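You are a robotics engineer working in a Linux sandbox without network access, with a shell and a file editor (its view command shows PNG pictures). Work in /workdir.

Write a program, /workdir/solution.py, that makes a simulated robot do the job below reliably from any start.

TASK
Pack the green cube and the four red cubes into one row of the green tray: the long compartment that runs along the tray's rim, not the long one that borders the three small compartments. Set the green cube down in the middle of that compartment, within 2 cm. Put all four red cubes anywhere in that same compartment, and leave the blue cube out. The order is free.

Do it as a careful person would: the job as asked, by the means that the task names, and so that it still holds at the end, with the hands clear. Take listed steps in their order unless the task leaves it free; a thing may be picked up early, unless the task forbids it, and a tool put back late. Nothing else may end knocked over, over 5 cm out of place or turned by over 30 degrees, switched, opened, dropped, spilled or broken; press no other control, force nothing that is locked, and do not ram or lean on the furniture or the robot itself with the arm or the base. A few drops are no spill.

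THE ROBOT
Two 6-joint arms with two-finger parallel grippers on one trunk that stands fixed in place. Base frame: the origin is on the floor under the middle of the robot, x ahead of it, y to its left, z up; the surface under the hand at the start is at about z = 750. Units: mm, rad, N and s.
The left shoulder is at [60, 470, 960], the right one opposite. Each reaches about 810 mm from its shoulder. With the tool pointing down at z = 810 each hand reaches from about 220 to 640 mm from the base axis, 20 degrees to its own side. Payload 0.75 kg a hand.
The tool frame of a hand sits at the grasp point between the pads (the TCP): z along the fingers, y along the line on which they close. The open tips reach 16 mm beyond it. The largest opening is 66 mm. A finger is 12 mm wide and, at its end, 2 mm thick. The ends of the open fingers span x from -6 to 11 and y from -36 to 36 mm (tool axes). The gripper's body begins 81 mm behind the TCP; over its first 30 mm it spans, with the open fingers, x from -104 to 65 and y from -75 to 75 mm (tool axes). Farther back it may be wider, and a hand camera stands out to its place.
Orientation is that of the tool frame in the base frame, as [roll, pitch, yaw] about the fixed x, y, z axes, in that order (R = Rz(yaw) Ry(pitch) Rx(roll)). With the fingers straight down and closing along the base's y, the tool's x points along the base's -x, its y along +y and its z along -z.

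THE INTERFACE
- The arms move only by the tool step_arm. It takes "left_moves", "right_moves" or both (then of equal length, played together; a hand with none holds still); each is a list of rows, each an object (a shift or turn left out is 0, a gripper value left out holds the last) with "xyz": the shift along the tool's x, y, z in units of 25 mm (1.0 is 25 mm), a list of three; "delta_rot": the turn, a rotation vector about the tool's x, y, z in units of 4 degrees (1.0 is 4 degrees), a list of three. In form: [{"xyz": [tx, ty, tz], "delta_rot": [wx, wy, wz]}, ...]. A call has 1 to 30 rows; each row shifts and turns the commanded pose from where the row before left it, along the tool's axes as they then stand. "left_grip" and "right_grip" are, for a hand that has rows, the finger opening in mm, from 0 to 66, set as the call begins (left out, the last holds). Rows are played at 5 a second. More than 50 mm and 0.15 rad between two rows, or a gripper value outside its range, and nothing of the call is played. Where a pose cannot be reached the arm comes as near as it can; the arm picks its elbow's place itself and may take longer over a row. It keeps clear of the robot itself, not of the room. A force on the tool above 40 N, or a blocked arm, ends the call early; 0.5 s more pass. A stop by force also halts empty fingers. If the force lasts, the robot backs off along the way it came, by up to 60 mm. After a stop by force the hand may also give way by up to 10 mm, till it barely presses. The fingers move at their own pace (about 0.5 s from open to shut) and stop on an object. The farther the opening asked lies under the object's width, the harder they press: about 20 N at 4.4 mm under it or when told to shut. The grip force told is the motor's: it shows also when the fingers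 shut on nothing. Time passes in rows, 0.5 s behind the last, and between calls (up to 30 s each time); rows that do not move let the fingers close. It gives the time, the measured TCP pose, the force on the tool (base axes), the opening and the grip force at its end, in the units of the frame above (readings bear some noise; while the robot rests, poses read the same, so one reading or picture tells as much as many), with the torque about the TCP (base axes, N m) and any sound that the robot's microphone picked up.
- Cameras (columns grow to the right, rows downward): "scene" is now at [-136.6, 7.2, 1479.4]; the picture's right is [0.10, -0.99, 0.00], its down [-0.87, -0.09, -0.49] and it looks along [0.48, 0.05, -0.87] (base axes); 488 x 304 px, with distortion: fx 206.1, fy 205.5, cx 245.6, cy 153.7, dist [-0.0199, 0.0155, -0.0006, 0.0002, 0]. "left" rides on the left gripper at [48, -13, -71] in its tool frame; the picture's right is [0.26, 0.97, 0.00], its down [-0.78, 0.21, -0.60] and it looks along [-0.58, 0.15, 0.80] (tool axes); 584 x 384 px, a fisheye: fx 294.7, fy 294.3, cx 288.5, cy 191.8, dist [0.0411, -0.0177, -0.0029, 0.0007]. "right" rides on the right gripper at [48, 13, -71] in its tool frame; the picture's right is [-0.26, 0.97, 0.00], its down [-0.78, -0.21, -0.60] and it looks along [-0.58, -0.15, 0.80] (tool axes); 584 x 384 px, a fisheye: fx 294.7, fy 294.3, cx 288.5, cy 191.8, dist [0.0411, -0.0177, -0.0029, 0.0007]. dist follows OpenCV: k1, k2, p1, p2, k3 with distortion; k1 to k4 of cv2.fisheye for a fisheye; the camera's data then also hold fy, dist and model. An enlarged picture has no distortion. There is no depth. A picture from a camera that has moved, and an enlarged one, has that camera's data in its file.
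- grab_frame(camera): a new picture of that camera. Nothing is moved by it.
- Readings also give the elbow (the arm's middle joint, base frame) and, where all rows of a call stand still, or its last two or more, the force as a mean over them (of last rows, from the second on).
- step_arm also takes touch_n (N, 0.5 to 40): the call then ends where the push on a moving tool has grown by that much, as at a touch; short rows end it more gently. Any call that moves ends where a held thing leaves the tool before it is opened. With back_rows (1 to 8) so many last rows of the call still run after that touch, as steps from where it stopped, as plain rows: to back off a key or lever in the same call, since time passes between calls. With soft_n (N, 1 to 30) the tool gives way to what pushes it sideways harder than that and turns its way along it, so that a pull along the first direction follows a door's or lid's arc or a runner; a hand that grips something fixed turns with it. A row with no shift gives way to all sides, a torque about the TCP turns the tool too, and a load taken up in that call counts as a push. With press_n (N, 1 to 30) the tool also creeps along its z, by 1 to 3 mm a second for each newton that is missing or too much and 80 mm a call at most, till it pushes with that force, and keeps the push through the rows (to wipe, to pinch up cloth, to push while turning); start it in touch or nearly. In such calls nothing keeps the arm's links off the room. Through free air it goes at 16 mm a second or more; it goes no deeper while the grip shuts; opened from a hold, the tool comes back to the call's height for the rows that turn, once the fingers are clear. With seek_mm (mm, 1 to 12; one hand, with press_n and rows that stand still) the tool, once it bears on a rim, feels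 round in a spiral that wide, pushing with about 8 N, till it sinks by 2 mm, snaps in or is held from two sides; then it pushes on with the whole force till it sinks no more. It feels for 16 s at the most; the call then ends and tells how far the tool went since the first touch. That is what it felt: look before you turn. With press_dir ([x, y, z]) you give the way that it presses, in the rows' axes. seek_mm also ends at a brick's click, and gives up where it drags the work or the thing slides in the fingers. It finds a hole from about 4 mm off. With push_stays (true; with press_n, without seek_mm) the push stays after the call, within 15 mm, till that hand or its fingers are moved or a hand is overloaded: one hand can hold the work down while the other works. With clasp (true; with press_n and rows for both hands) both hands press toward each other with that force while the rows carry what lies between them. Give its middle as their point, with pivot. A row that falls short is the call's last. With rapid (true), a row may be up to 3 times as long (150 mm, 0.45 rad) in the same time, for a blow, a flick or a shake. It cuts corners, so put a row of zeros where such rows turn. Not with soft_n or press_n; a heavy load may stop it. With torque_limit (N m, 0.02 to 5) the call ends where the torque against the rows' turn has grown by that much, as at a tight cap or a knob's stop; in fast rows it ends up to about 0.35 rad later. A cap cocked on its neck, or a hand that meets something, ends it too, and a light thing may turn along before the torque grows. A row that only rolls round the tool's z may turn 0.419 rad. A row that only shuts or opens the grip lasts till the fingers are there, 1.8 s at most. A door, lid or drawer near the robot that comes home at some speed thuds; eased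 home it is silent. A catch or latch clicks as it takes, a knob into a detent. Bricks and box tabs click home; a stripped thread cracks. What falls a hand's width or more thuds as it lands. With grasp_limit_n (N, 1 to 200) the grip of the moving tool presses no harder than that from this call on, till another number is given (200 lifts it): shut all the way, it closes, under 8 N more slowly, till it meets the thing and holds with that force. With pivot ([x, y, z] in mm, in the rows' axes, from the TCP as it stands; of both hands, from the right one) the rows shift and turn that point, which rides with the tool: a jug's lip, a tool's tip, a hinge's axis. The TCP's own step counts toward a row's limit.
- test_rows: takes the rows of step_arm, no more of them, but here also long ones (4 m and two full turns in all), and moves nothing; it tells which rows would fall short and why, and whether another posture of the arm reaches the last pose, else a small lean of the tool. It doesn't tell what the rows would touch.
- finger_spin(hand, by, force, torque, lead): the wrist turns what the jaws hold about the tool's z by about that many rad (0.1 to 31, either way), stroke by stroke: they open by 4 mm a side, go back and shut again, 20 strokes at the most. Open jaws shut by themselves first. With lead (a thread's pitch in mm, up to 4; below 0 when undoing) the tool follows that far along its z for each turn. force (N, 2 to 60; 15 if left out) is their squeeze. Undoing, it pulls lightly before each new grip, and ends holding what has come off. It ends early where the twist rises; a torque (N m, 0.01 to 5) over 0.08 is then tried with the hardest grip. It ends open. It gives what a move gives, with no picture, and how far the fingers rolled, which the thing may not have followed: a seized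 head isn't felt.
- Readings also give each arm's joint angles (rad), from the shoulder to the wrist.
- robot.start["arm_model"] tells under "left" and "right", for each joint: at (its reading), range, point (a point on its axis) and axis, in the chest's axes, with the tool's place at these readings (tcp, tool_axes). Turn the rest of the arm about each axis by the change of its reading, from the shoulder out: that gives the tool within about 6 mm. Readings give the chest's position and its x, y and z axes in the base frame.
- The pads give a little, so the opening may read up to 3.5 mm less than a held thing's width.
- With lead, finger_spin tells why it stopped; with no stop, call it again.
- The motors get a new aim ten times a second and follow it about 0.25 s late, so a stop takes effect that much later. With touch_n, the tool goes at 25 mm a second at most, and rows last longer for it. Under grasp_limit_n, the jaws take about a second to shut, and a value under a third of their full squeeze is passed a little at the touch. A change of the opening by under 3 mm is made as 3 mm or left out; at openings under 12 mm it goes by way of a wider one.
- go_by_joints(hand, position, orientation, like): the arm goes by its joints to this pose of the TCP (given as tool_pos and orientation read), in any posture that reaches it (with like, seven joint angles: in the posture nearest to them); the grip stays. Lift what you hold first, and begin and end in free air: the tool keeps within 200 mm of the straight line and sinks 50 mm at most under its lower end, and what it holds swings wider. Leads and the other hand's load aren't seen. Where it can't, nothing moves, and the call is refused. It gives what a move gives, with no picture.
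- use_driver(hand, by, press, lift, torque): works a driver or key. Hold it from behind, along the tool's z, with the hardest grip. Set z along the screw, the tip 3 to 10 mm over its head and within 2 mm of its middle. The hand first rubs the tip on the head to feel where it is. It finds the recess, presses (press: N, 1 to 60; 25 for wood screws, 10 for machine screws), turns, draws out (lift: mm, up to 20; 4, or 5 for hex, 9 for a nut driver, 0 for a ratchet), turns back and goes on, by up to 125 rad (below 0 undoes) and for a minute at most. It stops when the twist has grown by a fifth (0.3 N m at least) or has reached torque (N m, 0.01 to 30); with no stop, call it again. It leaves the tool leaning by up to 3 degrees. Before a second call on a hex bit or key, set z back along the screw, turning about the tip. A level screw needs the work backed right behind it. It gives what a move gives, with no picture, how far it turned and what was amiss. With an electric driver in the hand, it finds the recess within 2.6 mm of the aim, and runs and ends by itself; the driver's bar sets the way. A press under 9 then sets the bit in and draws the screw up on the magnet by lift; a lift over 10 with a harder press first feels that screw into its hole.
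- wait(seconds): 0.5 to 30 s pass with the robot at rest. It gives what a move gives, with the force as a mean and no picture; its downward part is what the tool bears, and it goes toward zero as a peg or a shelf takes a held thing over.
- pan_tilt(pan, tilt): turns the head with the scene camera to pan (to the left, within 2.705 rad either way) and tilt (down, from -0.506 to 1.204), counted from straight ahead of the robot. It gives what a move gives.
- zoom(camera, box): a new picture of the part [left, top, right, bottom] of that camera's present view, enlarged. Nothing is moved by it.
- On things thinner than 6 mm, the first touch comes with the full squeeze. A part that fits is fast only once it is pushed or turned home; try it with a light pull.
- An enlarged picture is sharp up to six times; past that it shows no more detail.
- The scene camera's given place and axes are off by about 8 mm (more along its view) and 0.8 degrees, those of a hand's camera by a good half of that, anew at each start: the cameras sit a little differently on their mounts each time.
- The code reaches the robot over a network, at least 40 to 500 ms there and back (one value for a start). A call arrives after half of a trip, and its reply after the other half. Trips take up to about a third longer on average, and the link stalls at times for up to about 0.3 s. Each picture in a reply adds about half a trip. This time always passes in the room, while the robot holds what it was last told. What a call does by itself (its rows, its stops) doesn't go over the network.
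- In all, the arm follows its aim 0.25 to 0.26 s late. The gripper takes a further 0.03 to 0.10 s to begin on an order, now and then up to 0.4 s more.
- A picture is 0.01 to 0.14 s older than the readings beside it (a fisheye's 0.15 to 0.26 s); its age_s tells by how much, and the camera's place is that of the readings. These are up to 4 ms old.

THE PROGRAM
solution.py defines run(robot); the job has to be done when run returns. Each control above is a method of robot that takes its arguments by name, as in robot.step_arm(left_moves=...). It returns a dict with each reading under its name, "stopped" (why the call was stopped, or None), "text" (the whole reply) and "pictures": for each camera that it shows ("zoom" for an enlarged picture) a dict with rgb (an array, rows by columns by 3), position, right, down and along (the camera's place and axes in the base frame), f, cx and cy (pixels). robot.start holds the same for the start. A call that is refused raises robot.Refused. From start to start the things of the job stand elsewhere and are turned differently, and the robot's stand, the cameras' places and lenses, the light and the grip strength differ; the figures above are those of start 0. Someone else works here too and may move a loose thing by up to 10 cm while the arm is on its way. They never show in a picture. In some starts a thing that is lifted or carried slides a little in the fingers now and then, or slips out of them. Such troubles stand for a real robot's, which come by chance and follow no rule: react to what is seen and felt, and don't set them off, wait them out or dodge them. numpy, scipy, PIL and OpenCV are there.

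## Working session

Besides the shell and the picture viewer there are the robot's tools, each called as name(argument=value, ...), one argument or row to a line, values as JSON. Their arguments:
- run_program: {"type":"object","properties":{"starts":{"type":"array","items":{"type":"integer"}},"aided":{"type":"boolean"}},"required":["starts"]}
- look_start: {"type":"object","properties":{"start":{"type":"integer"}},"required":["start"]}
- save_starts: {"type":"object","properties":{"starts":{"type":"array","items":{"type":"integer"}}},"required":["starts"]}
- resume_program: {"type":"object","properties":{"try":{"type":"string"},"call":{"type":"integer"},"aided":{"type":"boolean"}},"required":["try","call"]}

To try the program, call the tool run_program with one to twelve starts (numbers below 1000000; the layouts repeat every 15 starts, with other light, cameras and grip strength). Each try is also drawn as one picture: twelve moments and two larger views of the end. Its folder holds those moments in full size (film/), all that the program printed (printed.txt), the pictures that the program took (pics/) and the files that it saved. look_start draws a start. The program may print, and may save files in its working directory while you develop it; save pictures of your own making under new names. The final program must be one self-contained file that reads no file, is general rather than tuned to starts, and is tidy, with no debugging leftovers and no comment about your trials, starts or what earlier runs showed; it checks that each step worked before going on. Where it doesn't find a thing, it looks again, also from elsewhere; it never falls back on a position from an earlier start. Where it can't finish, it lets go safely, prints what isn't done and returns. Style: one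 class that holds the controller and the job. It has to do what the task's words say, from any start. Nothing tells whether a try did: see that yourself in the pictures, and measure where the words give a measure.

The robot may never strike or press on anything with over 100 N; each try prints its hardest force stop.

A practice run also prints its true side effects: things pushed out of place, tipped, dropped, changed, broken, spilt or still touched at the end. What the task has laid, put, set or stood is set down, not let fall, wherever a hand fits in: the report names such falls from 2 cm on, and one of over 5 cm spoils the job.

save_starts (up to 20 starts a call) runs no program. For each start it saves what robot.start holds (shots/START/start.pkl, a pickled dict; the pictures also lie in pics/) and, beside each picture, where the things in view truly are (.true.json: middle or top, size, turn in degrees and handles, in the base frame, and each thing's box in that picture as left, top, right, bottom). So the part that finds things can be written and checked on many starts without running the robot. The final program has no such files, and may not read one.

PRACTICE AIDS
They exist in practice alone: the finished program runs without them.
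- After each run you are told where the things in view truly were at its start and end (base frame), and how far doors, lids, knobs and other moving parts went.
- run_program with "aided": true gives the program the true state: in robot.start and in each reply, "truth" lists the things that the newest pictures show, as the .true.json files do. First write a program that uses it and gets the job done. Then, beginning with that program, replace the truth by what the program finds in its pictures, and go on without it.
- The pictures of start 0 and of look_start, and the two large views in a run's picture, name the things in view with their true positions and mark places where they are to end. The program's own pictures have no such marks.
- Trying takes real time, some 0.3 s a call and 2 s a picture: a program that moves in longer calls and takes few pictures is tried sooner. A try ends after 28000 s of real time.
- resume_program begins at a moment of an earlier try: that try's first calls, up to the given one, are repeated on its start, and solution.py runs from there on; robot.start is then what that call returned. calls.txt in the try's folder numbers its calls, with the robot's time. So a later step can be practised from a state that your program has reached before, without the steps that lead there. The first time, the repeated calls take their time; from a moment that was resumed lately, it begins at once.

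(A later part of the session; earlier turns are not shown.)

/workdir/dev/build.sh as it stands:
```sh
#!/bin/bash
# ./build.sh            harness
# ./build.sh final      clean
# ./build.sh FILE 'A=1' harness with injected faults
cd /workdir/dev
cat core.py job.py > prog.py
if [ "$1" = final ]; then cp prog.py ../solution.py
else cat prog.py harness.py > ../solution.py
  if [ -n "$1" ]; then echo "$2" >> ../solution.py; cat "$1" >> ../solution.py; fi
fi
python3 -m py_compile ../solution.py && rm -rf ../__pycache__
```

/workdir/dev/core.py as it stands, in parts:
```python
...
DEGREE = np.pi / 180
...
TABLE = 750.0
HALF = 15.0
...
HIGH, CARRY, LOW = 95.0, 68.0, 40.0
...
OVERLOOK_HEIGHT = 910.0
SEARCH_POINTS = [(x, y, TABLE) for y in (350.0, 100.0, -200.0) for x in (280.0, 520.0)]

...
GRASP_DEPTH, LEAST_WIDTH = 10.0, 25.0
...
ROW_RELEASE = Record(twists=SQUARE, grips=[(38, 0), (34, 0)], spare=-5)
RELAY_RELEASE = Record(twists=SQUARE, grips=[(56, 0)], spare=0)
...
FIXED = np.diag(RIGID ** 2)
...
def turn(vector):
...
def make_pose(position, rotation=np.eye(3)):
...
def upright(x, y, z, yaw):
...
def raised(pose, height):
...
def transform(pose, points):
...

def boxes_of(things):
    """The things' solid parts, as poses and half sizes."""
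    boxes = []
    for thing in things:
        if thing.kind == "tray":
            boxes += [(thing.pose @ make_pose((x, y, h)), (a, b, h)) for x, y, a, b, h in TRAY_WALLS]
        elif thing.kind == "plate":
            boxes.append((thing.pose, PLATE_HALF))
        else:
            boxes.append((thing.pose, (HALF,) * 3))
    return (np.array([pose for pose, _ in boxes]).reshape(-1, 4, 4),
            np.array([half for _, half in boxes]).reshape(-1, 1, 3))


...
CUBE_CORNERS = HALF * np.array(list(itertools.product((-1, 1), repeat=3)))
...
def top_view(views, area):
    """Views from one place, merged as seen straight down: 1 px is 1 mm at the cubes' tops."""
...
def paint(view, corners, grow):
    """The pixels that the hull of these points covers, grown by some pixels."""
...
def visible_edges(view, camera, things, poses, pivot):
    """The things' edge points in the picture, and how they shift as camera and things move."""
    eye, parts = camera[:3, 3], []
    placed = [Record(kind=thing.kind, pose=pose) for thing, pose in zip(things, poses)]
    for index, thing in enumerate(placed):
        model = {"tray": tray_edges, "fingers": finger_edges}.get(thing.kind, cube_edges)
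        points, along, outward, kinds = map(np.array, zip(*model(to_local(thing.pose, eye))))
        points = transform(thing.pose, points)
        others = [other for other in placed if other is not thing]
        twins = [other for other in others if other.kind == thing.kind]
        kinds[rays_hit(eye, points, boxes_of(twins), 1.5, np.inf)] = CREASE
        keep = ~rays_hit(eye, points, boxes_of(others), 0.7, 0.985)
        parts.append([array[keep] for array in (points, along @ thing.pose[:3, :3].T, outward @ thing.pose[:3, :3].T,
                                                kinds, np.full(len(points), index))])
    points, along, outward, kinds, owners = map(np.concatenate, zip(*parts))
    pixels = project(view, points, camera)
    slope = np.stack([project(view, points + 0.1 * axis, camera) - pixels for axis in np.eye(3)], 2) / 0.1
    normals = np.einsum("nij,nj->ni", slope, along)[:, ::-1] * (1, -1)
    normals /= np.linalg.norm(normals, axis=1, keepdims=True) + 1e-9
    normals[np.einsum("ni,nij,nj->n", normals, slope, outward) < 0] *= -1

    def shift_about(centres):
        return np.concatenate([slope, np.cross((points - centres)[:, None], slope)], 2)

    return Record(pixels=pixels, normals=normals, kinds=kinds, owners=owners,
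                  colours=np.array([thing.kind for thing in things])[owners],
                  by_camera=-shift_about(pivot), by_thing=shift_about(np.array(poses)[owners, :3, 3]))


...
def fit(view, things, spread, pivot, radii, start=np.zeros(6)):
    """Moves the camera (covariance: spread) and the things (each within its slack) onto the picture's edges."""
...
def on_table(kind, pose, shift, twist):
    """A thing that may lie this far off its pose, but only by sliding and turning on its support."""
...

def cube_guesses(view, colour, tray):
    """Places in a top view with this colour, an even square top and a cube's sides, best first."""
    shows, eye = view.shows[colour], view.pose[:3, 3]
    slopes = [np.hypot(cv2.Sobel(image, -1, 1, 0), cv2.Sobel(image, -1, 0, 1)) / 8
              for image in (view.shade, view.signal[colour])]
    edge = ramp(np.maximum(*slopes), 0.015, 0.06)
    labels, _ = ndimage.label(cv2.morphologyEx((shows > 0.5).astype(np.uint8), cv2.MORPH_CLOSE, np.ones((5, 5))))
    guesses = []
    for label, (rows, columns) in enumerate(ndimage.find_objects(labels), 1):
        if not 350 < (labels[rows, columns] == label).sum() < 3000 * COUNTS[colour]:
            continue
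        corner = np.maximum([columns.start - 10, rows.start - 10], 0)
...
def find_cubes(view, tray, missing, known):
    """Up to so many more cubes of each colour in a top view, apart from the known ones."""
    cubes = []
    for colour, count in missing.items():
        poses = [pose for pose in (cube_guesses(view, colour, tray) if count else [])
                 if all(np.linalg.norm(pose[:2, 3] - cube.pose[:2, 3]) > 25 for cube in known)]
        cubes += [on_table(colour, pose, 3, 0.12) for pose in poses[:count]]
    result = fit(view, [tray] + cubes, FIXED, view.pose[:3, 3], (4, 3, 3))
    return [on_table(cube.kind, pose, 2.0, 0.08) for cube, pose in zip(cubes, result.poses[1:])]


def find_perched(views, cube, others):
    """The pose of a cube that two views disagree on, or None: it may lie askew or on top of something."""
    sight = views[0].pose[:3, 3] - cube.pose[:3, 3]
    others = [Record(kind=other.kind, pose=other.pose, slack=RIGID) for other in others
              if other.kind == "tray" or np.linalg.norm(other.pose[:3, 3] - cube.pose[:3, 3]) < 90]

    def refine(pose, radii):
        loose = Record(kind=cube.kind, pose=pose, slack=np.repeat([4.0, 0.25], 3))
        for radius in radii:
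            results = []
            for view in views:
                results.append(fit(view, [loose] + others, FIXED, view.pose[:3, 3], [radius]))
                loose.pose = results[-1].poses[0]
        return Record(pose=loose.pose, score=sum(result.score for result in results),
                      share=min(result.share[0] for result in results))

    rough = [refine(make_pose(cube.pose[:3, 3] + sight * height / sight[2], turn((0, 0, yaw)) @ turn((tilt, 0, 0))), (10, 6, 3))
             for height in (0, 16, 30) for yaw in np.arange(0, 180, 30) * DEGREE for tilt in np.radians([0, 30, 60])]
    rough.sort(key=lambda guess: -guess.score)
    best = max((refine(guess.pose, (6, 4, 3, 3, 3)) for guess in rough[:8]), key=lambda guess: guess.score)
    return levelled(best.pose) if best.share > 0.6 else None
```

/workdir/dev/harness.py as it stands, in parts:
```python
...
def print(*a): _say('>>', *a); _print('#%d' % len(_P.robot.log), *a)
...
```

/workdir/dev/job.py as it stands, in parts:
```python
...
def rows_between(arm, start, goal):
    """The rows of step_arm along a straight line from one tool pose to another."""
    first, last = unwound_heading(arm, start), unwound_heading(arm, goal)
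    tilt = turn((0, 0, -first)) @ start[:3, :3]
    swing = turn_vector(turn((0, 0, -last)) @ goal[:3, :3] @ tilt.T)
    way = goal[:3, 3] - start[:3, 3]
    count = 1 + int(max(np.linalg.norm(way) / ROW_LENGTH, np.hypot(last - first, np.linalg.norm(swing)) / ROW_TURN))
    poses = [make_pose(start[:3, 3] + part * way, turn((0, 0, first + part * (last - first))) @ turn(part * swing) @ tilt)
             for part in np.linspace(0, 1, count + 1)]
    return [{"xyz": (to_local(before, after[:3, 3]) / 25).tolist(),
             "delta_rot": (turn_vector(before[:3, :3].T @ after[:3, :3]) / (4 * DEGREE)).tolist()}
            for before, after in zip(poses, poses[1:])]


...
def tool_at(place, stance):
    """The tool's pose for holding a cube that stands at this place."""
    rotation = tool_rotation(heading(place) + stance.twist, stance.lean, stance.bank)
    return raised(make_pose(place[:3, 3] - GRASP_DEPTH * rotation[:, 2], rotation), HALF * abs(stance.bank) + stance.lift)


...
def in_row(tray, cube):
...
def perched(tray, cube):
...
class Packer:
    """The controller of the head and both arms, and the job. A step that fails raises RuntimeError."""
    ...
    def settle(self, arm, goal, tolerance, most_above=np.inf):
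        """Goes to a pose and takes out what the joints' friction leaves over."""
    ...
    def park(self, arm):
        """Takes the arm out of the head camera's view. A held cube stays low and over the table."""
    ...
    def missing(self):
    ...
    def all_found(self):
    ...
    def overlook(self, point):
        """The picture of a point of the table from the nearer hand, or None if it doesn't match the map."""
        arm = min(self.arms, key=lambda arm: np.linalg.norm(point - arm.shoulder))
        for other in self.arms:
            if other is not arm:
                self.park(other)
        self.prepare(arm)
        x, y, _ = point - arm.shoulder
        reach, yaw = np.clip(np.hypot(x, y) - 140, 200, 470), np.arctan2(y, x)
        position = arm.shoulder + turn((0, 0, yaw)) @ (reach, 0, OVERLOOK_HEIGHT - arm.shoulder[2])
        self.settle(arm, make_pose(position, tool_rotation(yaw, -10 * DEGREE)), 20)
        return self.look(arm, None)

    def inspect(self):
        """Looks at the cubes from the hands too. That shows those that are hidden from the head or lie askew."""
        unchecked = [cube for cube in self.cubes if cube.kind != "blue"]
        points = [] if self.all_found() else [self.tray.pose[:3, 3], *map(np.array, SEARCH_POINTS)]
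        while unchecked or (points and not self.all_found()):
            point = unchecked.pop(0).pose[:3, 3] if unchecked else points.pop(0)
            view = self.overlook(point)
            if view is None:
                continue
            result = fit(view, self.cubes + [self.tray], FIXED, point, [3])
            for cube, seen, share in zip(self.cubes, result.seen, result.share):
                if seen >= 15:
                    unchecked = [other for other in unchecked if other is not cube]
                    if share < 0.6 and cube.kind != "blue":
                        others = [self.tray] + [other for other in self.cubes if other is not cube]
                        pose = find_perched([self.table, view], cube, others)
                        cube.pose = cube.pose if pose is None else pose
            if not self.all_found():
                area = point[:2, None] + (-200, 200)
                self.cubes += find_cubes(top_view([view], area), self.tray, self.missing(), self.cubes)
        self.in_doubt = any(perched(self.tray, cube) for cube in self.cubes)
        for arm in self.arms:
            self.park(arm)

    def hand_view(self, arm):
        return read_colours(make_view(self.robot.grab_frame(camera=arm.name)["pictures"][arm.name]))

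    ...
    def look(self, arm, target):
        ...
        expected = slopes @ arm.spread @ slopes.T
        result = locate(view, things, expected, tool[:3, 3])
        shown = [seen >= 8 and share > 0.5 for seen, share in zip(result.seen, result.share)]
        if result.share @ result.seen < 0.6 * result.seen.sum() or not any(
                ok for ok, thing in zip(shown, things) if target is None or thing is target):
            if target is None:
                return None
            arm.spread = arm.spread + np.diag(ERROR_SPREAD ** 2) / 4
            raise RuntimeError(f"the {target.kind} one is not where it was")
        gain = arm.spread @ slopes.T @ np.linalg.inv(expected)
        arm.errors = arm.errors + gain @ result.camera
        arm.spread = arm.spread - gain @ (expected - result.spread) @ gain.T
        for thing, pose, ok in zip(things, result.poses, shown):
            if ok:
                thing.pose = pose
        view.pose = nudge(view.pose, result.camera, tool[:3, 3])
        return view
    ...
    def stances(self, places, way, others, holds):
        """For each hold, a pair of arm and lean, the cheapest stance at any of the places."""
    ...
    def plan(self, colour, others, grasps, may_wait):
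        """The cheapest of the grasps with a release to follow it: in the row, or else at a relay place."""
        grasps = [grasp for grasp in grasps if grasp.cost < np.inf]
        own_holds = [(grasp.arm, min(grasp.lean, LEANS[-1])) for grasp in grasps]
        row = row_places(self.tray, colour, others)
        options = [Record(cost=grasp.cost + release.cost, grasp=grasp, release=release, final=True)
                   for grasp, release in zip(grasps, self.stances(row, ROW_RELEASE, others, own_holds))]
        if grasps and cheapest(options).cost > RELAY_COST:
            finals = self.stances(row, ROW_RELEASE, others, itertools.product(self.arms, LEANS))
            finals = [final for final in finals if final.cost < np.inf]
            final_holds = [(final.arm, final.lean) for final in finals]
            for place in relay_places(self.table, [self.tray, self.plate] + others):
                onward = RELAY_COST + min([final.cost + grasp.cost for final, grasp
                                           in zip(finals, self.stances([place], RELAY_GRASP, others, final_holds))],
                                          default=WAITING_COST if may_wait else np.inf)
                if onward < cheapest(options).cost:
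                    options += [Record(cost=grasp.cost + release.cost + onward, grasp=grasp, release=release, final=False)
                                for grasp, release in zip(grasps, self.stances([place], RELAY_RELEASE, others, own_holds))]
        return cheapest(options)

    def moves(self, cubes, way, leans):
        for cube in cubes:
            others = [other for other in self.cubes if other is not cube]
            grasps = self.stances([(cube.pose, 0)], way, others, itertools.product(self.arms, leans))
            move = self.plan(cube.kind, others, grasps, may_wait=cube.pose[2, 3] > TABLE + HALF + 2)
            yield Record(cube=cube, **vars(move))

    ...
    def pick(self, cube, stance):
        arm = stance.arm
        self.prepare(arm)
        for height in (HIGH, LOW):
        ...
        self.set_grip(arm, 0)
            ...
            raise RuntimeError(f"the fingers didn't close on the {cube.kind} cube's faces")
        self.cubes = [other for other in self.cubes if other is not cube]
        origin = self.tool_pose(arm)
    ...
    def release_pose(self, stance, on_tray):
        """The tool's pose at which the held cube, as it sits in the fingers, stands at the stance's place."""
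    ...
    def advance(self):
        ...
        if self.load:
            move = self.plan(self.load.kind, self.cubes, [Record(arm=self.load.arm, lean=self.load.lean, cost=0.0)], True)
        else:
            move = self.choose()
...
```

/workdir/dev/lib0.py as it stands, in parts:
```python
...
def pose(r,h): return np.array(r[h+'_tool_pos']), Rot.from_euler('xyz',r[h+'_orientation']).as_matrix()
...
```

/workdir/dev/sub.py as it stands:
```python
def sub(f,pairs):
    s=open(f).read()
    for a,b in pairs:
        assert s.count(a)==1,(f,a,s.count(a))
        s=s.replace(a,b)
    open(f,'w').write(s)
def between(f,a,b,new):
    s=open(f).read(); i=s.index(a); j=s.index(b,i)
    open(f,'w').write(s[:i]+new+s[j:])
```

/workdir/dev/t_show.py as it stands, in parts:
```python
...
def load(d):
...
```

View /tmp/p.png

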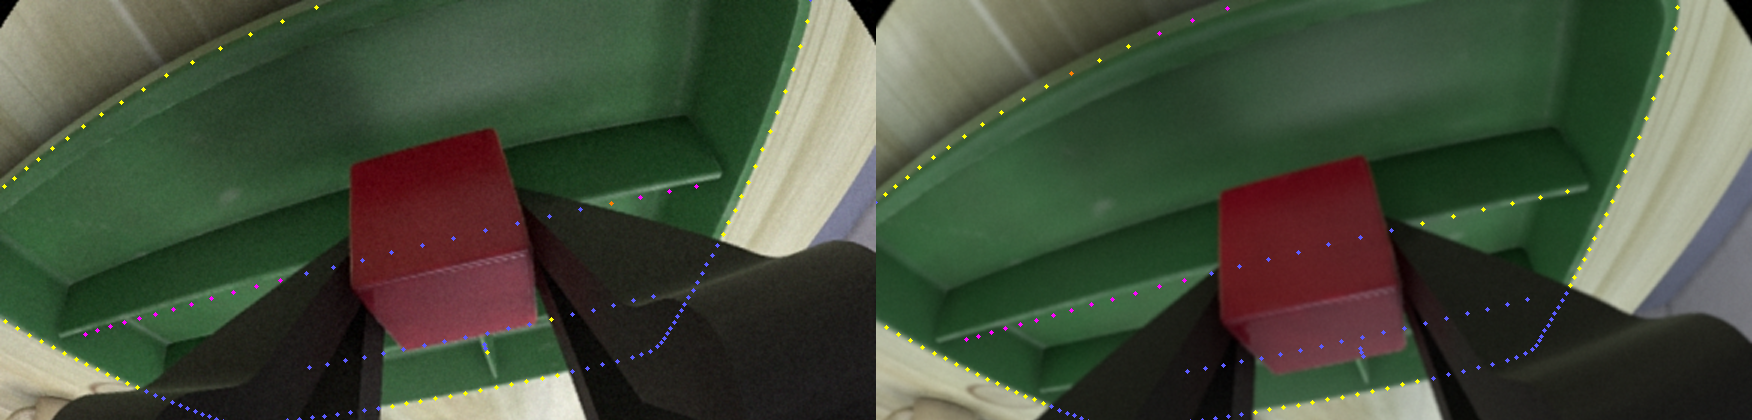

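```bash
cd /workdir/dev && python3 - <<'E' > /tmp/keys.txt
import pickle
print('MODES =',{round(pickle.load(open('/workdir/shots/%d/start.pkl'%n,'rb'))['left_tool_pos'][0]):m for n,m in ((0,'green'),(3,'wide'),(4,'put'),(7,'red'),(10,'tray'),(12,'wide2'))})
E
cat /tmp/keys.txt; cat > fault_misc.py <<'E'

# ---- injected faults: blind spots and steps that always fail
def _mode():
    x = _P.robot.start['left_tool_pos'][0]
    return MODES[min(MODES, key=lambda k: abs(k - x))]
_fc, _ft = find_cubes, find_tray
def find_cubes(view, tray, missing, known):
    cubes = _fc(view, tray, missing, known)
    if view.pose[2, 3] > 1300:
        if _mode() == 'green': cubes = [c for c in cubes if c.kind != 'green' or in_row(tray, c)]
        if _mode() == 'red': cubes = [c for c in cubes if c.kind != 'red' or in_row(tray, c) or c.pose[1, 3] > -80]
    return cubes
def find_tray(view, spread):
    pan = _P.reading['head pan, tilt'][0]
    if _mode() == 'tray' or _mode() == 'wide' and abs(pan - 0.12) < 0.03 or _mode() == 'wide2' and pan < 0.3: return None
    return _ft(view, spread)
_put6 = Packer.put
def _put_fail(p, s, final):
    if _mode() == 'put':
        p.settle(s.arm, raised(p.release_pose(s, np.linalg.inv(p.tray.pose) @ s.place), CARRY), 12)
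        raise RuntimeError('injected')
    return _put6(p, s, final)
Packer.put = _put_fail
E
./build.sh fault_misc.py "$(cat /tmp/keys.txt)"
```

```text
MODES = {340: 'green', 467: 'wide', 430: 'put', 313: 'red', 318: 'tray', 366: 'wide2'}
```

run_program(
  starts=[0,3,4,7,10,12],
  aided=true,
)

```text
start 0: the program ran to its end; ended at 313 s after 292 calls; force stops 0; side effects: none; picture: runs/021_start0/film.png
truly, at the start (base frame, mm): cube middle [285.0, 30.0, 765.0], turned 57.0 degrees; tray's long outer compartment top [421.0, 353.0, 754.0], turned 15.0 degrees; cube middle [426.0, 89.0, 765.0], turned -96.0 degrees; cube middle [424.0, 51.0, 765.0], turned -90.0 degrees; cube middle [424.0, 12.0, 765.0], turned -88.0 degrees; cube middle [426.0, -27.0, 765.0], turned -87.0 degrees; compartment tray middle [440.0, 279.0, 767.0], turned 15.0 degrees; cube middle [570.0, 40.0, 765.0], turned -90.0 degrees; barrel plug middle [650.0, -118.0, 755.0], turned 108.0 degrees; ferrite bead middle [704.0, -95.0, 756.0], turned 110.0 degrees
truly, at the end (base frame, mm): cube middle [420.0, 353.0, 769.0], turned 15.0 degrees; tray's long outer compartment top [421.0, 353.0, 754.0], turned 15.0 degrees; cube middle [520.0, 379.0, 769.0], turned -75.0 degrees; cube middle [472.0, 365.0, 769.0], turned -75.0 degrees; cube middle [369.0, 341.0, 769.0], turned -75.0 degrees; cube middle [321.0, 326.0, 769.0], turned -165.0 degrees; read key middle [508.0, 562.0, 776.0], slid to -0.0 (shut 0.0, open 2.0); colour reader middle [530.0, 580.0, 765.0], turned -90.0 degrees; compartment tray middle [440.0, 279.0, 767.0], turned 15.0 degrees; sorting board middle [460.0, 810.0, 758.0], turned -90.0 degrees
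truly, parts that move: read key slides from 0 (shut) to 2 (open) mm: -0 at the start, -0 to -0 on the way, -0 at the end; turntable key slides from 0 (shut) to 2 (open) mm: -0 at the start, -0 to -0 on the way, -0 at the end; turntable plate turns from 0 (shut) to 360 (open) degrees: 0 at the start, 0 to 0 on the way, 0 at the end
#292 Done: the green cube is in the middle of the row, with the four red ones beside it.

start 3: the program ran to its end; ended at 338 s after 313 calls; force stops 0; side effects: none; picture: runs/021_start3/film.png
truly, at the start (base frame, mm): cube middle [239.0, 62.0, 765.0], turned 110.0 degrees; tray's long outer compartment top [515.0, 413.0, 754.0], turned -12.0 degrees; cube middle [476.0, 107.0, 765.0], turned -96.0 degrees; cube middle [474.0, 68.0, 765.0], turned -90.0 degrees; cube middle [474.0, 29.0, 765.0], turned -88.0 degrees; cube middle [476.0, -10.0, 765.0], turned -87.0 degrees; compartment tray middle [498.0, 338.0, 767.0], turned -12.0 degrees; read key middle [558.0, 562.0, 776.0], slid to -0.0 (shut 0.0, open 2.0); cube middle [620.0, 57.0, 765.0], turned -90.0 degrees; colour reader middle [580.0, 580.0, 765.0], turned -90.0 degrees; barrel plug middle [700.0, -118.0, 755.0], turned 108.0 degrees
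truly, at the end (base frame, mm): cube middle [512.0, 416.0, 769.0], turned -12.0 degrees; tray's long outer compartment top [515.0, 413.0, 754.0], turned -13.0 degrees; cube middle [411.0, 435.0, 769.0], turned 78.0 degrees; cube middle [568.0, 407.0, 769.0], turned 78.0 degrees; cube middle [461.0, 422.0, 769.0], turned -102.0 degrees; cube middle [619.0, 398.0, 769.0], turned 81.0 degrees; read key middle [558.0, 562.0, 776.0], slid to -0.0 (shut 0.0, open 2.0); compartment tray middle [498.0, 338.0, 767.0], turned -13.0 degrees; colour reader middle [580.0, 580.0, 765.0], turned -90.0 degrees; sorting board middle [510.0, 810.0, 758.0], turned -90.0 degrees
truly, parts that move: read key slides from 0 (shut) to 2 (open) mm: -0 at the start, -0 to -0 on the way, -0 at the end; turntable key slides from 0 (shut) to 2 (open) mm: -0 at the start, -0 to -0 on the way, -0 at the end; turntable plate turns from 0 (shut) to 360 (open) degrees: 0 at the start, 0 to 0 on the way, 0 at the end
#313 Done: the green cube is in the middle of the row, with the four red ones beside it.

start 4: the program ran to its end; ended at 171 s after 118 calls; force stops 0; side effects: none; picture: runs/021_start4/film.png
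truly, at the start (base frame, mm): cube middle [295.0, 68.0, 765.0], turned 160.0 degrees; tray's long outer compartment top [592.0, 383.0, 754.0], turned -70.0 degrees; cube middle [526.0, 111.0, 765.0], turned -96.0 degrees; cube middle [524.0, 72.0, 765.0], turned -90.0 degrees; cube middle [524.0, 33.0, 765.0], turned -88.0 degrees; cube middle [526.0, -6.0, 765.0], turned -87.0 degrees; compartment tray middle [520.0, 357.0, 767.0], turned -70.0 degrees; cube middle [670.0, 61.0, 765.0], turned -90.0 degrees
truly, at the end (base frame, mm): cube middle [298.0, 64.0, 765.0], turned 160.0 degrees; tray's long outer compartment top [592.0, 383.0, 754.0], turned -70.0 degrees; cube middle [526.0, 111.0, 765.0], turned -96.0 degrees; cube middle [524.0, 72.0, 765.0], turned -90.0 degrees; cube middle [524.0, 33.0, 765.0], turned -88.0 degrees; cube middle [526.0, -6.0, 765.0], turned -87.0 degrees; compartment tray middle [520.0, 357.0, 767.0], turned -70.0 degrees; read key middle [608.0, 612.0, 776.0], slid to -0.0 (shut 0.0, open 2.0); colour reader middle [630.0, 630.0, 765.0], turned -90.0 degrees
truly, parts that move: read key slides from 0 (shut) to 2 (open) mm: -0 at the start, -0 to -0 on the way, -0 at the end; turntable key slides from 0 (shut) to 2 (open) mm: -0 at the start, -0 to -0 on the way, -0 at the end; turntable plate turns from 0 (shut) to 360 (open) degrees: 0 at the start, 0 to 0 on the way, 0 at the end
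#29 Setback: injected
#39 Setback: injected
#48 Setback: injected
#59 Setback: injected
#70 Setback: injected
#81 Setback: injected
#118 Not done: a green cube is not in its place; a red cube is not in its place; a red cube is not in its place; a red cube is not in its place; a red cube is not in its place

start 7: the program ran to its end; ended at 1046 s after 889 calls; force stops 0; side effects: none; picture: runs/021_start7/film.png
truly, at the start (base frame, mm): cube middle [294.0, -41.0, 765.0], turned 48.0 degrees; tray's long outer compartment top [410.0, 122.0, 754.0], turned 170.0 degrees; cube middle [479.0, 19.0, 765.0], turned -96.0 degrees; cube middle [477.0, -19.0, 765.0], turned -90.0 degrees; cube middle [477.0, -58.0, 765.0], turned -88.0 degrees; cube middle [480.0, -97.0, 765.0], turned -87.0 degrees; compartment tray middle [424.0, 198.0, 767.0], turned 170.0 degrees
truly, at the end (base frame, mm): cube middle [409.0, 125.0, 769.0], turned -13.0 degrees; tray's long outer compartment top [410.0, 122.0, 754.0], turned 170.0 degrees; cube middle [462.0, 106.0, 769.0], turned -102.0 degrees; cube middle [359.0, 127.0, 769.0], turned -100.0 degrees; cube middle [309.0, 140.0, 769.0], turned -100.0 degrees; cube middle [480.0, -97.0, 765.0], turned -87.0 degrees; read key middle [508.0, 562.0, 776.0], slid to -0.0 (shut 0.0, open 2.0); colour reader middle [530.0, 580.0, 765.0], turned -90.0 degrees; compartment tray middle [424.0, 198.0, 767.0], turned 170.0 degrees; sorting board middle [460.0, 810.0, 758.0], turned -90.0 degrees
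truly, parts that move: read key slides from 0 (shut) to 2 (open) mm: -0 at the start, -0 to -0 on the way, -0 at the end; turntable key slides from 0 (shut) to 2 (open) mm: -0 at the start, -0 to -0 on the way, -0 at the end
#142 Setback: the red one is not where it was
#196 Setback: the red one is not where it was
#327 Setback: the red one is not where it was
#381 Setback: the red one is not where it was
#510 Setback: the red one is not where it was
#624 Setback: the red one is not where it was
#669 Setback: the red one is not where it was
#714 Setback: the red one is not where it was
#759 Setback: the red one is not where it was
#804 Setback: the red one is not where it was
#849 Setback: the red one is not where it was
#889 Not done: a red cube is not in its place

start 10: the program ran to its end; ended at 100 s after 223 calls; force stops 0; side effects: none; picture: runs/021_start10/film.png
truly, at the start (base frame, mm): cube middle [295.0, -82.0, 765.0], turned -116.0 degrees; tray's long outer compartment top [456.0, 249.0, 754.0], turned 24.0 degrees; cube middle [515.0, -31.0, 765.0], turned -96.0 degrees; cube middle [513.0, -69.0, 765.0], turned -90.0 degrees; cube middle [513.0, -108.0, 765.0], turned -88.0 degrees; cube middle [516.0, -147.0, 765.0], turned -87.0 degrees; compartment tray middle [487.0, 179.0, 767.0], turned 24.0 degrees; cube middle [659.0, -80.0, 765.0], turned -90.0 degrees; barrel plug middle [700.0, -168.0, 755.0], turned 108.0 degrees
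truly, at the end (base frame, mm): cube middle [295.0, -82.0, 765.0], turned -116.0 degrees; tray's long outer compartment top [456.0, 249.0, 754.0], turned 24.0 degrees; cube middle [515.0, -31.0, 765.0], turned -96.0 degrees; cube middle [513.0, -69.0, 765.0], turned -90.0 degrees; cube middle [513.0, -108.0, 765.0], turned -88.0 degrees; cube middle [516.0, -147.0, 765.0], turned -87.0 degrees; read key middle [558.0, 512.0, 776.0], slid to -0.0 (shut 0.0, open 2.0); colour reader middle [580.0, 530.0, 765.0], turned -90.0 degrees; sorting board middle [510.0, 760.0, 758.0], turned -90.0 degrees; compartment tray middle [487.0, 179.0, 767.0], turned 24.0 degrees
truly, parts that move: read key slides from 0 (shut) to 2 (open) mm: -0 at the start, -0 to -0 on the way, -0 at the end
#37 Setback: the tray is not in sight
#68 Setback: the tray is not in sight
#99 Setback: the tray is not in sight
#130 Setback: the tray is not in sight
#161 Setback: the tray is not in sight
#192 Setback: the tray is not in sight
#223 Not done: the tray was not found

start 12: the program ran to its end; ended at 480 s after 566 calls; force stops 0; side effects: none; picture: runs/021_start12/film.png
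truly, at the start (base frame, mm): cube middle [330.0, -3.0, 765.0], turned -61.0 degrees; tray's long outer compartment top [319.0, 279.0, 754.0], turned 93.0 degrees; cube middle [463.0, 19.0, 765.0], turned -96.0 degrees; cube middle [461.0, -19.0, 765.0], turned -90.0 degrees; cube middle [461.0, -58.0, 765.0], turned -88.0 degrees; cube middle [464.0, -97.0, 765.0], turned -87.0 degrees; compartment tray middle [396.0, 283.0, 767.0], turned 93.0 degrees; cube middle [607.0, -30.0, 765.0], turned -90.0 degrees
truly, at the end (base frame, mm): cube middle [318.0, 278.0, 769.0], turned 2.0 degrees; tray's long outer compartment top [319.0, 279.0, 754.0], turned 93.0 degrees; cube middle [325.0, 176.0, 769.0], turned 3.0 degrees; cube middle [322.0, 228.0, 769.0], turned -87.0 degrees; cube middle [316.0, 382.0, 769.0], turned -87.0 degrees; cube middle [316.0, 330.0, 769.0], turned 3.0 degrees; read key middle [508.0, 562.0, 776.0], slid to -0.0 (shut 0.0, open 2.0); colour reader middle [530.0, 580.0, 765.0], turned -90.0 degrees; compartment tray middle [396.0, 283.0, 767.0], turned 93.0 degrees; sorting board middle [460.0, 810.0, 758.0], turned -90.0 degrees
truly, parts that move: read key slides from 0 (shut) to 2 (open) mm: -0 at the start, -0 to -0 on the way, -0 at the end; turntable key slides from 0 (shut) to 2 (open) mm: -0 at the start, -0 to -0 on the way, -0 at the end
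#566 Done: the green cube is in the middle of the row, with the four red ones beside it.
```

```bash
cd /workdir/dev && grep -v 'mv#\|load\|grip' ../runs/021_start7/trace.txt | cut -c1-190 | sed -n '1,14p;50,80p'; grep SURVEY ../runs/021_start0/trace.txt | cut -c1-190 | head -3;  grep SURVEY ../runs/021_start12/trace.txt | cut -c1-190 | head -3
```

```text
      fit#37 fingers [-0.2  5.2  2.5] [ 0.1 -0.1 -0.3] f67/68
      fit#41 tray [12.3 -0.7 10.2] [-0.8  2.9  1.9] t44/50 g42/42 r19/24 r26/26 r31/31 b5/5
      fit#44 fingers [ 0.9 -3.   0.1] [-0.1 -0.  -0.2] f61/68
      fit#47 tray [ 9.5 17.4  1.2] [ 1.3 -0.   0.7] t170/170 g0/0 r0/0 r0/0 r8/8 b27/27
      fit#49 tray [-0.7 -0.2  0.1] [ 0.3 -0.1  0.1] t119/119 g0/0 r0/0 r0/0 r8/8 b0/0
      fit#51 tray [ 0.5 -1.1  1.1] [-0. -0. -0.] t94/94 g0/0 r0/0 r0/0 r0/0 b0/0
      fit#54 tray [ 0.5  2.6 -0.5] [-0.1  0.1 -0.3] t119/121 g41/41 r14/15 r10/14 r31/31 b1/1
SURVEY#56 t=67 tray [436.8 213.8] 170.9 g[311.3 -29. ] r[494.9  -3.4] r[496.6 -43.4] r[495.8  34.6] b[643.9 -11.1] r[463.4  46.4]
  PICK green left@[311.3 -29. ] hd-42 lean12 bank0 d518 op66.0/0 w30 c0.9
      fit#61 tray [-2.7 -0.3 -0.3] [-0.3 -0.1  0. ] t54/54 g42/42 r0/0 r33/33 r0/0 b0/0 r0/23
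      fit#63 tray [-0.3 -0.4 -0.2] [-0.2  0.  -0.2] t24/24 g42/42 r4/4 r27/27 r4/4 b0/0 r0/13
  PUT final left@[424.7 138.2] hd-99 lean12 bank0 d471 op38/0 w30 c0.1
      fit#76 green [ 0.6 -0.   1.6] [-0.3  1.2  0.5] g35/39
      fit#76 tray [ 2.9  2.8 -1.1] [-0.1 -0.5  0.2] t63/63 r0/0 r4/7 r0/0 b26/26 r0/0
      fit#313 tray [ 0.3 -0.4  0. ] [ 0.1  0.1 -0. ] t170/170 g38/39 r17/17 r0/0 r36/36 b15/15
      fit#315 tray [-0.8 -0.1  0.1] [ 0.1 -0.   0. ] t130/131 g12/12 r0/0 r0/0 r28/28 b15/15
      fit#317 tray [ 0.1 -0.5  0.3] [ 0.  0. -0.] t89/89 g13/13 r0/0 r0/0 r0/0 b0/0
      fit#320 tray [-0.2  0.1 -0.2] [ 0.  -0.  -0.1] t119/120 g38/38 r26/26 r10/14 r25/25 b2/2
SURVEY#322 t=390 tray [436.9 213.7] 171.0 gT[ 0.6 75.1] r[495.1  -3.4] r[496.9 -42.6] rT[-53.4  84.3] b[643.3 -10.9] r[457.7  25.6]
  PICK red left@[457.7  25.6] hd-91 lean24 bank0 d537 op66.0/0 w30 c2.7
      fit#327 tray [-0.8  1.   0.8] [-0.1 -0.1  0. ] t16/16 g0/0 r21/21 r18/24 r0/0 b42/42 r0/22
>> Setback: the red one is not where it was
      fit#365 tray [ 0.4  0.4 -0.1] [-0.1  0.   0.1] t162/162 g37/37 r30/30 r20/30 r29/29 b26/26
      fit#367 tray [-0.1 -0.3  0. ] [ 0.   0.1 -0.1] t169/169 g33/33 r14/14 r0/0 r36/36 b15/15
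      fit#369 tray [-0.5 -0.   0.1] [ 0.2  0.  -0. ] t127/128 g13/13 r0/0 r0/0 r28/28 b13/13
      fit#371 tray [-0.  -0.5  0.3] [ 0.  0. -0.] t90/90 g15/15 r0/0 r0/0 r0/0 b0/0
      fit#374 tray [-0.3  0.1 -0.3] [-0.1 -0.1 -0.1] t121/122 g39/39 r30/30 r11/17 r27/27 b16/16
SURVEY#376 t=454 tray [436.8 213.8] 171.1 gT[ 0.4 75.3] r[495.2  -3.4] r[496.6 -42. ] rT[-53.6  84.3] b[643.5 -11.2] r[458.3  25.2]
  PICK red left@[458.3  25.2] hd-89 lean12 bank10 d541 op66.0/0 w35 c7.6
      fit#381 tray [-0.5  0.7  0.5] [-0.2 -0.3  0.1] t14/14 g0/0 r25/25 r23/29 r0/0 b42/42 r0/23
>> Setback: the red one is not where it was
      fit#419 tray [ 0.5  0.3 -0.3] [-0.1  0.   0.1] t162/162 g36/36 r30/30 r19/30 r28/28 b27/27
      fit#421 tray [ 0.1 -0.6  0.6] [ 0.1  0.1 -0.1] t169/169 g39/39 r16/16 r0/0 r36/36 b15/15
      fit#423 tray [-0.9  0.   0.3] [ 0.1 -0.  -0. ] t149/149 g13/13 r0/0 r0/0 r28/28 b17/17
      fit#425 tray [ 0.2 -0.4 -0. ] [ 0.1  0.  -0. ] t92/92 g13/13 r0/0 r0/0 r0/0 b0/0
      fit#428 tray [-0.4  0.1 -0.1] [-0.1 -0.1 -0. ] t121/122 g39/39 r30/30 r10/16 r28/28 b13/13
SURVEY#430 t=520 tray [436.7 213.7] 171.1 gT[ 0.4 75.2] r[495.1  -3.3] r[496.7 -42. ] rT[-53.6  84.3] b[643.2 -10.9] r[460.5  26.4]
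  PICK red right@[496.7 -42. ] hd93 lean35 bank0 d541 op66.0/0 w30 c2.2
      fit#434 tray [10.8  7.4 -3.3] [1.3 0.2 1. ] t93/93 g10/10 r15/15 r18/22 r19/19 b42/42 r0/34
      fit#436 tray [ 1.8  1.  -0.1] [ 0.1 -0.  -0. ] t73/73 g14/14 r14/14 r17/29 r16/16 b42/42 r0/17
  PUT final right@[323.1 154.1] hd81 lean35 bank0 d561 op34/0 w30 c6.6
      fit#449 red [-3.3  0.1 -2.4] [-0.2  4.1 -0.4] r29/29
      fit#449 tray [ 5.1  1.5 -1.1] [-0.1 -0.1  0.5] t84/89 g42/42 r0/0 r19/19 b0/0 r0/0
      fit#451 red [ 0.1  0.2 -0.5] [-0.4  1.2 -0.4] r32/33
      fit#451 tray [0.6 0.5 0.2] [-0.   0.1  0.1] t55/55 g42/42 r0/0 r16/16 b0/0 r0/0
SURVEY#52 t=45 tray [438.3 277.9] 14.8 r[421.8   7.2] r[421.5  46.6] r[424.5 -31.7] r[423.3  84.3] b[571.3  34.7] g[280.5  25.7]
SURVEY#93 t=90 tray [437.7 276.7] 14.7 gT[-0.8 76.5] r[422.8   9. ] r[422.6  48.2] r[425.1 -30.5] r[424.4  86.4] b[569.2  37.4]
SURVEY#130 t=133 tray [437.7 276.7] 14.7 gT[-0.8 76.5] r[422.8   9. ] r[422.6  48.2] r[425.1 -30.5] rT[102.   76.9] b[569.2  37.4]
SURVEY#36 t=21 tray [392.5 272.7] 92.7 g[324.8 -13.2] r[456.1 -30.4] r[458.4   8. ] r[455.9 -69.7] r[ 458.7 -108.6] b[602.4 -42.6]
SURVEY#100 t=78 tray [392.4 272.8] 92.7 gT[-0.4 78.2] r[456.  -30.3] r[458.3   8.1] r[455.9 -69.6] r[ 458.6 -108.6] b[602.4 -42.6]
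SURVEY#169 t=143 tray [392.4 272.8] 92.7 gT[-0.4 78.2] r[456.  -30.3] r[455.9 -69.7] r[ 458.6 -108.6] rT[-102.6   76.3] b[602.4 -42.5]
```

```bash
cd /workdir/dev && python3 - <<'E'
from sub import *
sub('core.py',[
('''def cube_guesses(view, colour, tray):
    """Places in a top view with this colour, an even square top and a cube's sides, best first."""
    shows, eye = view.shows[colour], view.pose[:3, 3]
''','''def cube_guesses(view, colour, tray, known):
    """New places in a top view with this colour, an even square top and a cube's sides, best first."""
    shows, eye = view.shows[colour].copy(), view.pose[:3, 3]
    for cube in known:
        shows[paint(view, transform(cube.pose, CUBE_CORNERS), 3)] = 0
'''),
('''    cubes = []
    for colour, count in missing.items():
        poses = [pose for pose in (cube_guesses(view, colour, tray) if count else [])
                 if all(np.linalg.norm(pose[:2, 3] - cube.pose[:2, 3]) > 25 for cube in known)]
        cubes += [on_table(colour, pose, 3, 0.12) for pose in poses[:count]]
''','''    cubes = [on_table(colour, pose, 3, 0.12) for colour, count in missing.items() if count
             for pose in cube_guesses(view, colour, tray, known)[:count]]
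'''),
('''    rough = [refine(make_pose(cube.pose[:3, 3] + sight * height / sight[2], turn((0, 0, yaw)) @ turn((tilt, 0, 0))), (10, 6, 3))
             for height in (0, 16, 30) for yaw in np.arange(0, 180, 30) * DEGREE for tilt in np.radians([0, 30, 60])]
    rough.sort(key=lambda guess: -guess.score)
''','''    starts = [make_pose(cube.pose[:3, 3] + sight * height / sight[2], turn((0, 0, yaw)) @ turn((tilt, 0, 0)))
              for height in (0, 16, 30) for yaw in np.arange(0, 180, 30) * DEGREE for tilt in np.radians([0, 30, 60])]
    rough = sorted((refine(start, (10, 6, 3)) for start in starts), key=lambda guess: -guess.score)
'''),
("SEARCH_POINTS = [(x, y, TABLE) for y","SEARCH_POINTS = [np.array([x, y, TABLE]) for y"),
])
between('job.py','    def inspect(self):','    def hand_view(self','''    def check_cubes(self, view):
        """Corrects or forgets the mapped cubes that a hand's picture disagrees with. Returns those in its sight."""
        result = fit(view, self.cubes + [self.tray], FIXED, view.pose[:3, 3], [3])
        in_sight = [(cube, share) for cube, seen, share in zip(self.cubes, result.seen, result.share)
                    if seen >= 15 and cube.kind != "blue"]
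        for cube, share in in_sight:
            if share < 0.6:
                pose = find_perched([self.table, view], cube, [self.tray] + without(self.cubes, cube))
                if pose is not None:
                    cube.pose = pose
                elif share < 0.3:
                    self.cubes = without(self.cubes, cube)
        return [cube for cube, _ in in_sight]

    def inspect(self):
        """Looks at the cubes from the hands too. That shows those that are hidden from the head or lie askew."""
        unchecked = [cube for cube in self.cubes if cube.kind != "blue"]
        points = [self.tray.pose[:3, 3], *SEARCH_POINTS]
        while unchecked or (points and not self.all_found()):
            point = unchecked.pop(0).pose[:3, 3] if unchecked else points.pop(0)
            view = self.overlook(point)
            if view is None:
                continue
            unchecked = without(unchecked, *self.check_cubes(view))
            if not self.all_found():
                area = point[:2, None] + (-200, 200)
                self.cubes += find_cubes(top_view([view], area), self.tray, self.missing(), self.cubes)
        self.in_doubt = any(perched(self.tray, cube) for cube in self.cubes)
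        for arm in self.arms:
            self.park(arm)

''')
sub('job.py',[
("""        for other in self.arms:
            if other is not arm:
                self.park(other)
""","""        self.park(*without(self.arms, arm))
"""),
("others = [other for other in self.cubes if other is not cube]\n            grasps","others = without(self.cubes, cube)\n            grasps"),
("self.cubes = [other for other in self.cubes if other is not cube]","self.cubes = without(self.cubes, cube)"),
("""    poses = [make_pose(start[:3, 3] + part * way, turn((0, 0, first + part * (last - first))) @ turn(part * swing) @ tilt)
             for part in np.linspace(0, 1, count + 1)]
""","""    poses = [upright(*start[:3, 3] + part * way, first + part * (last - first))
             @ make_pose((0, 0, 0), turn(part * swing) @ tilt) for part in np.linspace(0, 1, count + 1)]
"""),
("""    return raised(make_pose(place[:3, 3] - GRASP_DEPTH * rotation[:, 2], rotation), HALF * abs(stance.bank) + stance.lift)
""","""    tool = make_pose(place[:3, 3] - GRASP_DEPTH * rotation[:, 2], rotation)
    return raised(tool, HALF * abs(stance.bank) + stance.lift)
"""),
("""                    options += [Record(cost=grasp.cost + release.cost + onward, grasp=grasp, release=release, final=False)
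                                for grasp, release in zip(grasps, self.stances([place], RELAY_RELEASE, others, own_holds))]
""","""                    options += pairs(self.stances([place], RELAY_RELEASE, others, own_holds), onward)
"""),
("""        grasps = [grasp for grasp in grasps if grasp.cost < np.inf]
        own_holds""","""        def pairs(releases, onward):
            return [Record(cost=grasp.cost + release.cost + onward, grasp=grasp, release=release, final=not onward)
                    for grasp, release in zip(grasps, releases)]

        grasps = [grasp for grasp in grasps if grasp.cost < np.inf]
        own_holds"""),
("""        options = [Record(cost=grasp.cost + release.cost, grasp=grasp, release=release, final=True)
                   for grasp, release in zip(grasps, self.stances(row, ROW_RELEASE, others, own_holds))]
""","""        options = pairs(self.stances(row, ROW_RELEASE, others, own_holds), onward=0)
"""),
("""            move = self.plan(self.load.kind, self.cubes, [Record(arm=self.load.arm, lean=self.load.lean, cost=0.0)], True)
""","""            hold = Record(arm=self.load.arm, lean=self.load.lean, cost=0.0)
            move = self.plan(self.load.kind, self.cubes, [hold], may_wait=True)
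"""),
("""f"the {target.kind} one is not where it was")""","""f"the {name_of(target)} is not where it was")"""),
])
sub('core.py',[
("""def boxes_of(things):""",'''def without(things, *left_out):
    return [thing for thing in things if all(thing is not other for other in left_out)]


def boxes_of(things):'''),
("others = [other for other in placed if other is not thing]","others = without(placed, thing)"),
])
sub('job.py',[("""f"the {name_of(target)} is not where it was")""","""f"the {'tray' if target is self.tray else 'cube'} is not where it was")""")])
E
awk 'length>120{print FILENAME": "FNR": "length}' core.py job.py
python3 - <<'E' > /tmp/keys.txt
import pickle
print('MODES =',{round(pickle.load(open('/workdir/shots/%d/start.pkl'%n,'rb'))['left_tool_pos'][0]):m for n,m in ((0,'offg'),(3,'ghost'),(4,'offr'),(7,'red'))})
E
python3 - <<'E'
import sys; sys.path.insert(0,'/workdir/dev')
from sub import *
sub('/workdir/dev/fault_misc.py',[("""    return cubes
""","""        if _mode() in ('offg', 'offr', 'ghost'):
            kind = 'green' if _mode() == 'offg' else 'red'
            for c in sorted([c for c in cubes if c.kind == kind and not in_row(tray, c)], key=lambda c: c.pose[1, 3])[:1]:
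                if c.pose[0, 3] > 420 or kind == 'green' and c.pose[1, 3] < 60:
                    c.pose = make_pose((-25, 0, 0) if _mode() != 'ghost' else (-110, -60, 0)) @ c.pose
    return cubes
""")])
E
./build.sh fault_misc.py "$(cat /tmp/keys.txt)"
```

```text
(no output)
```

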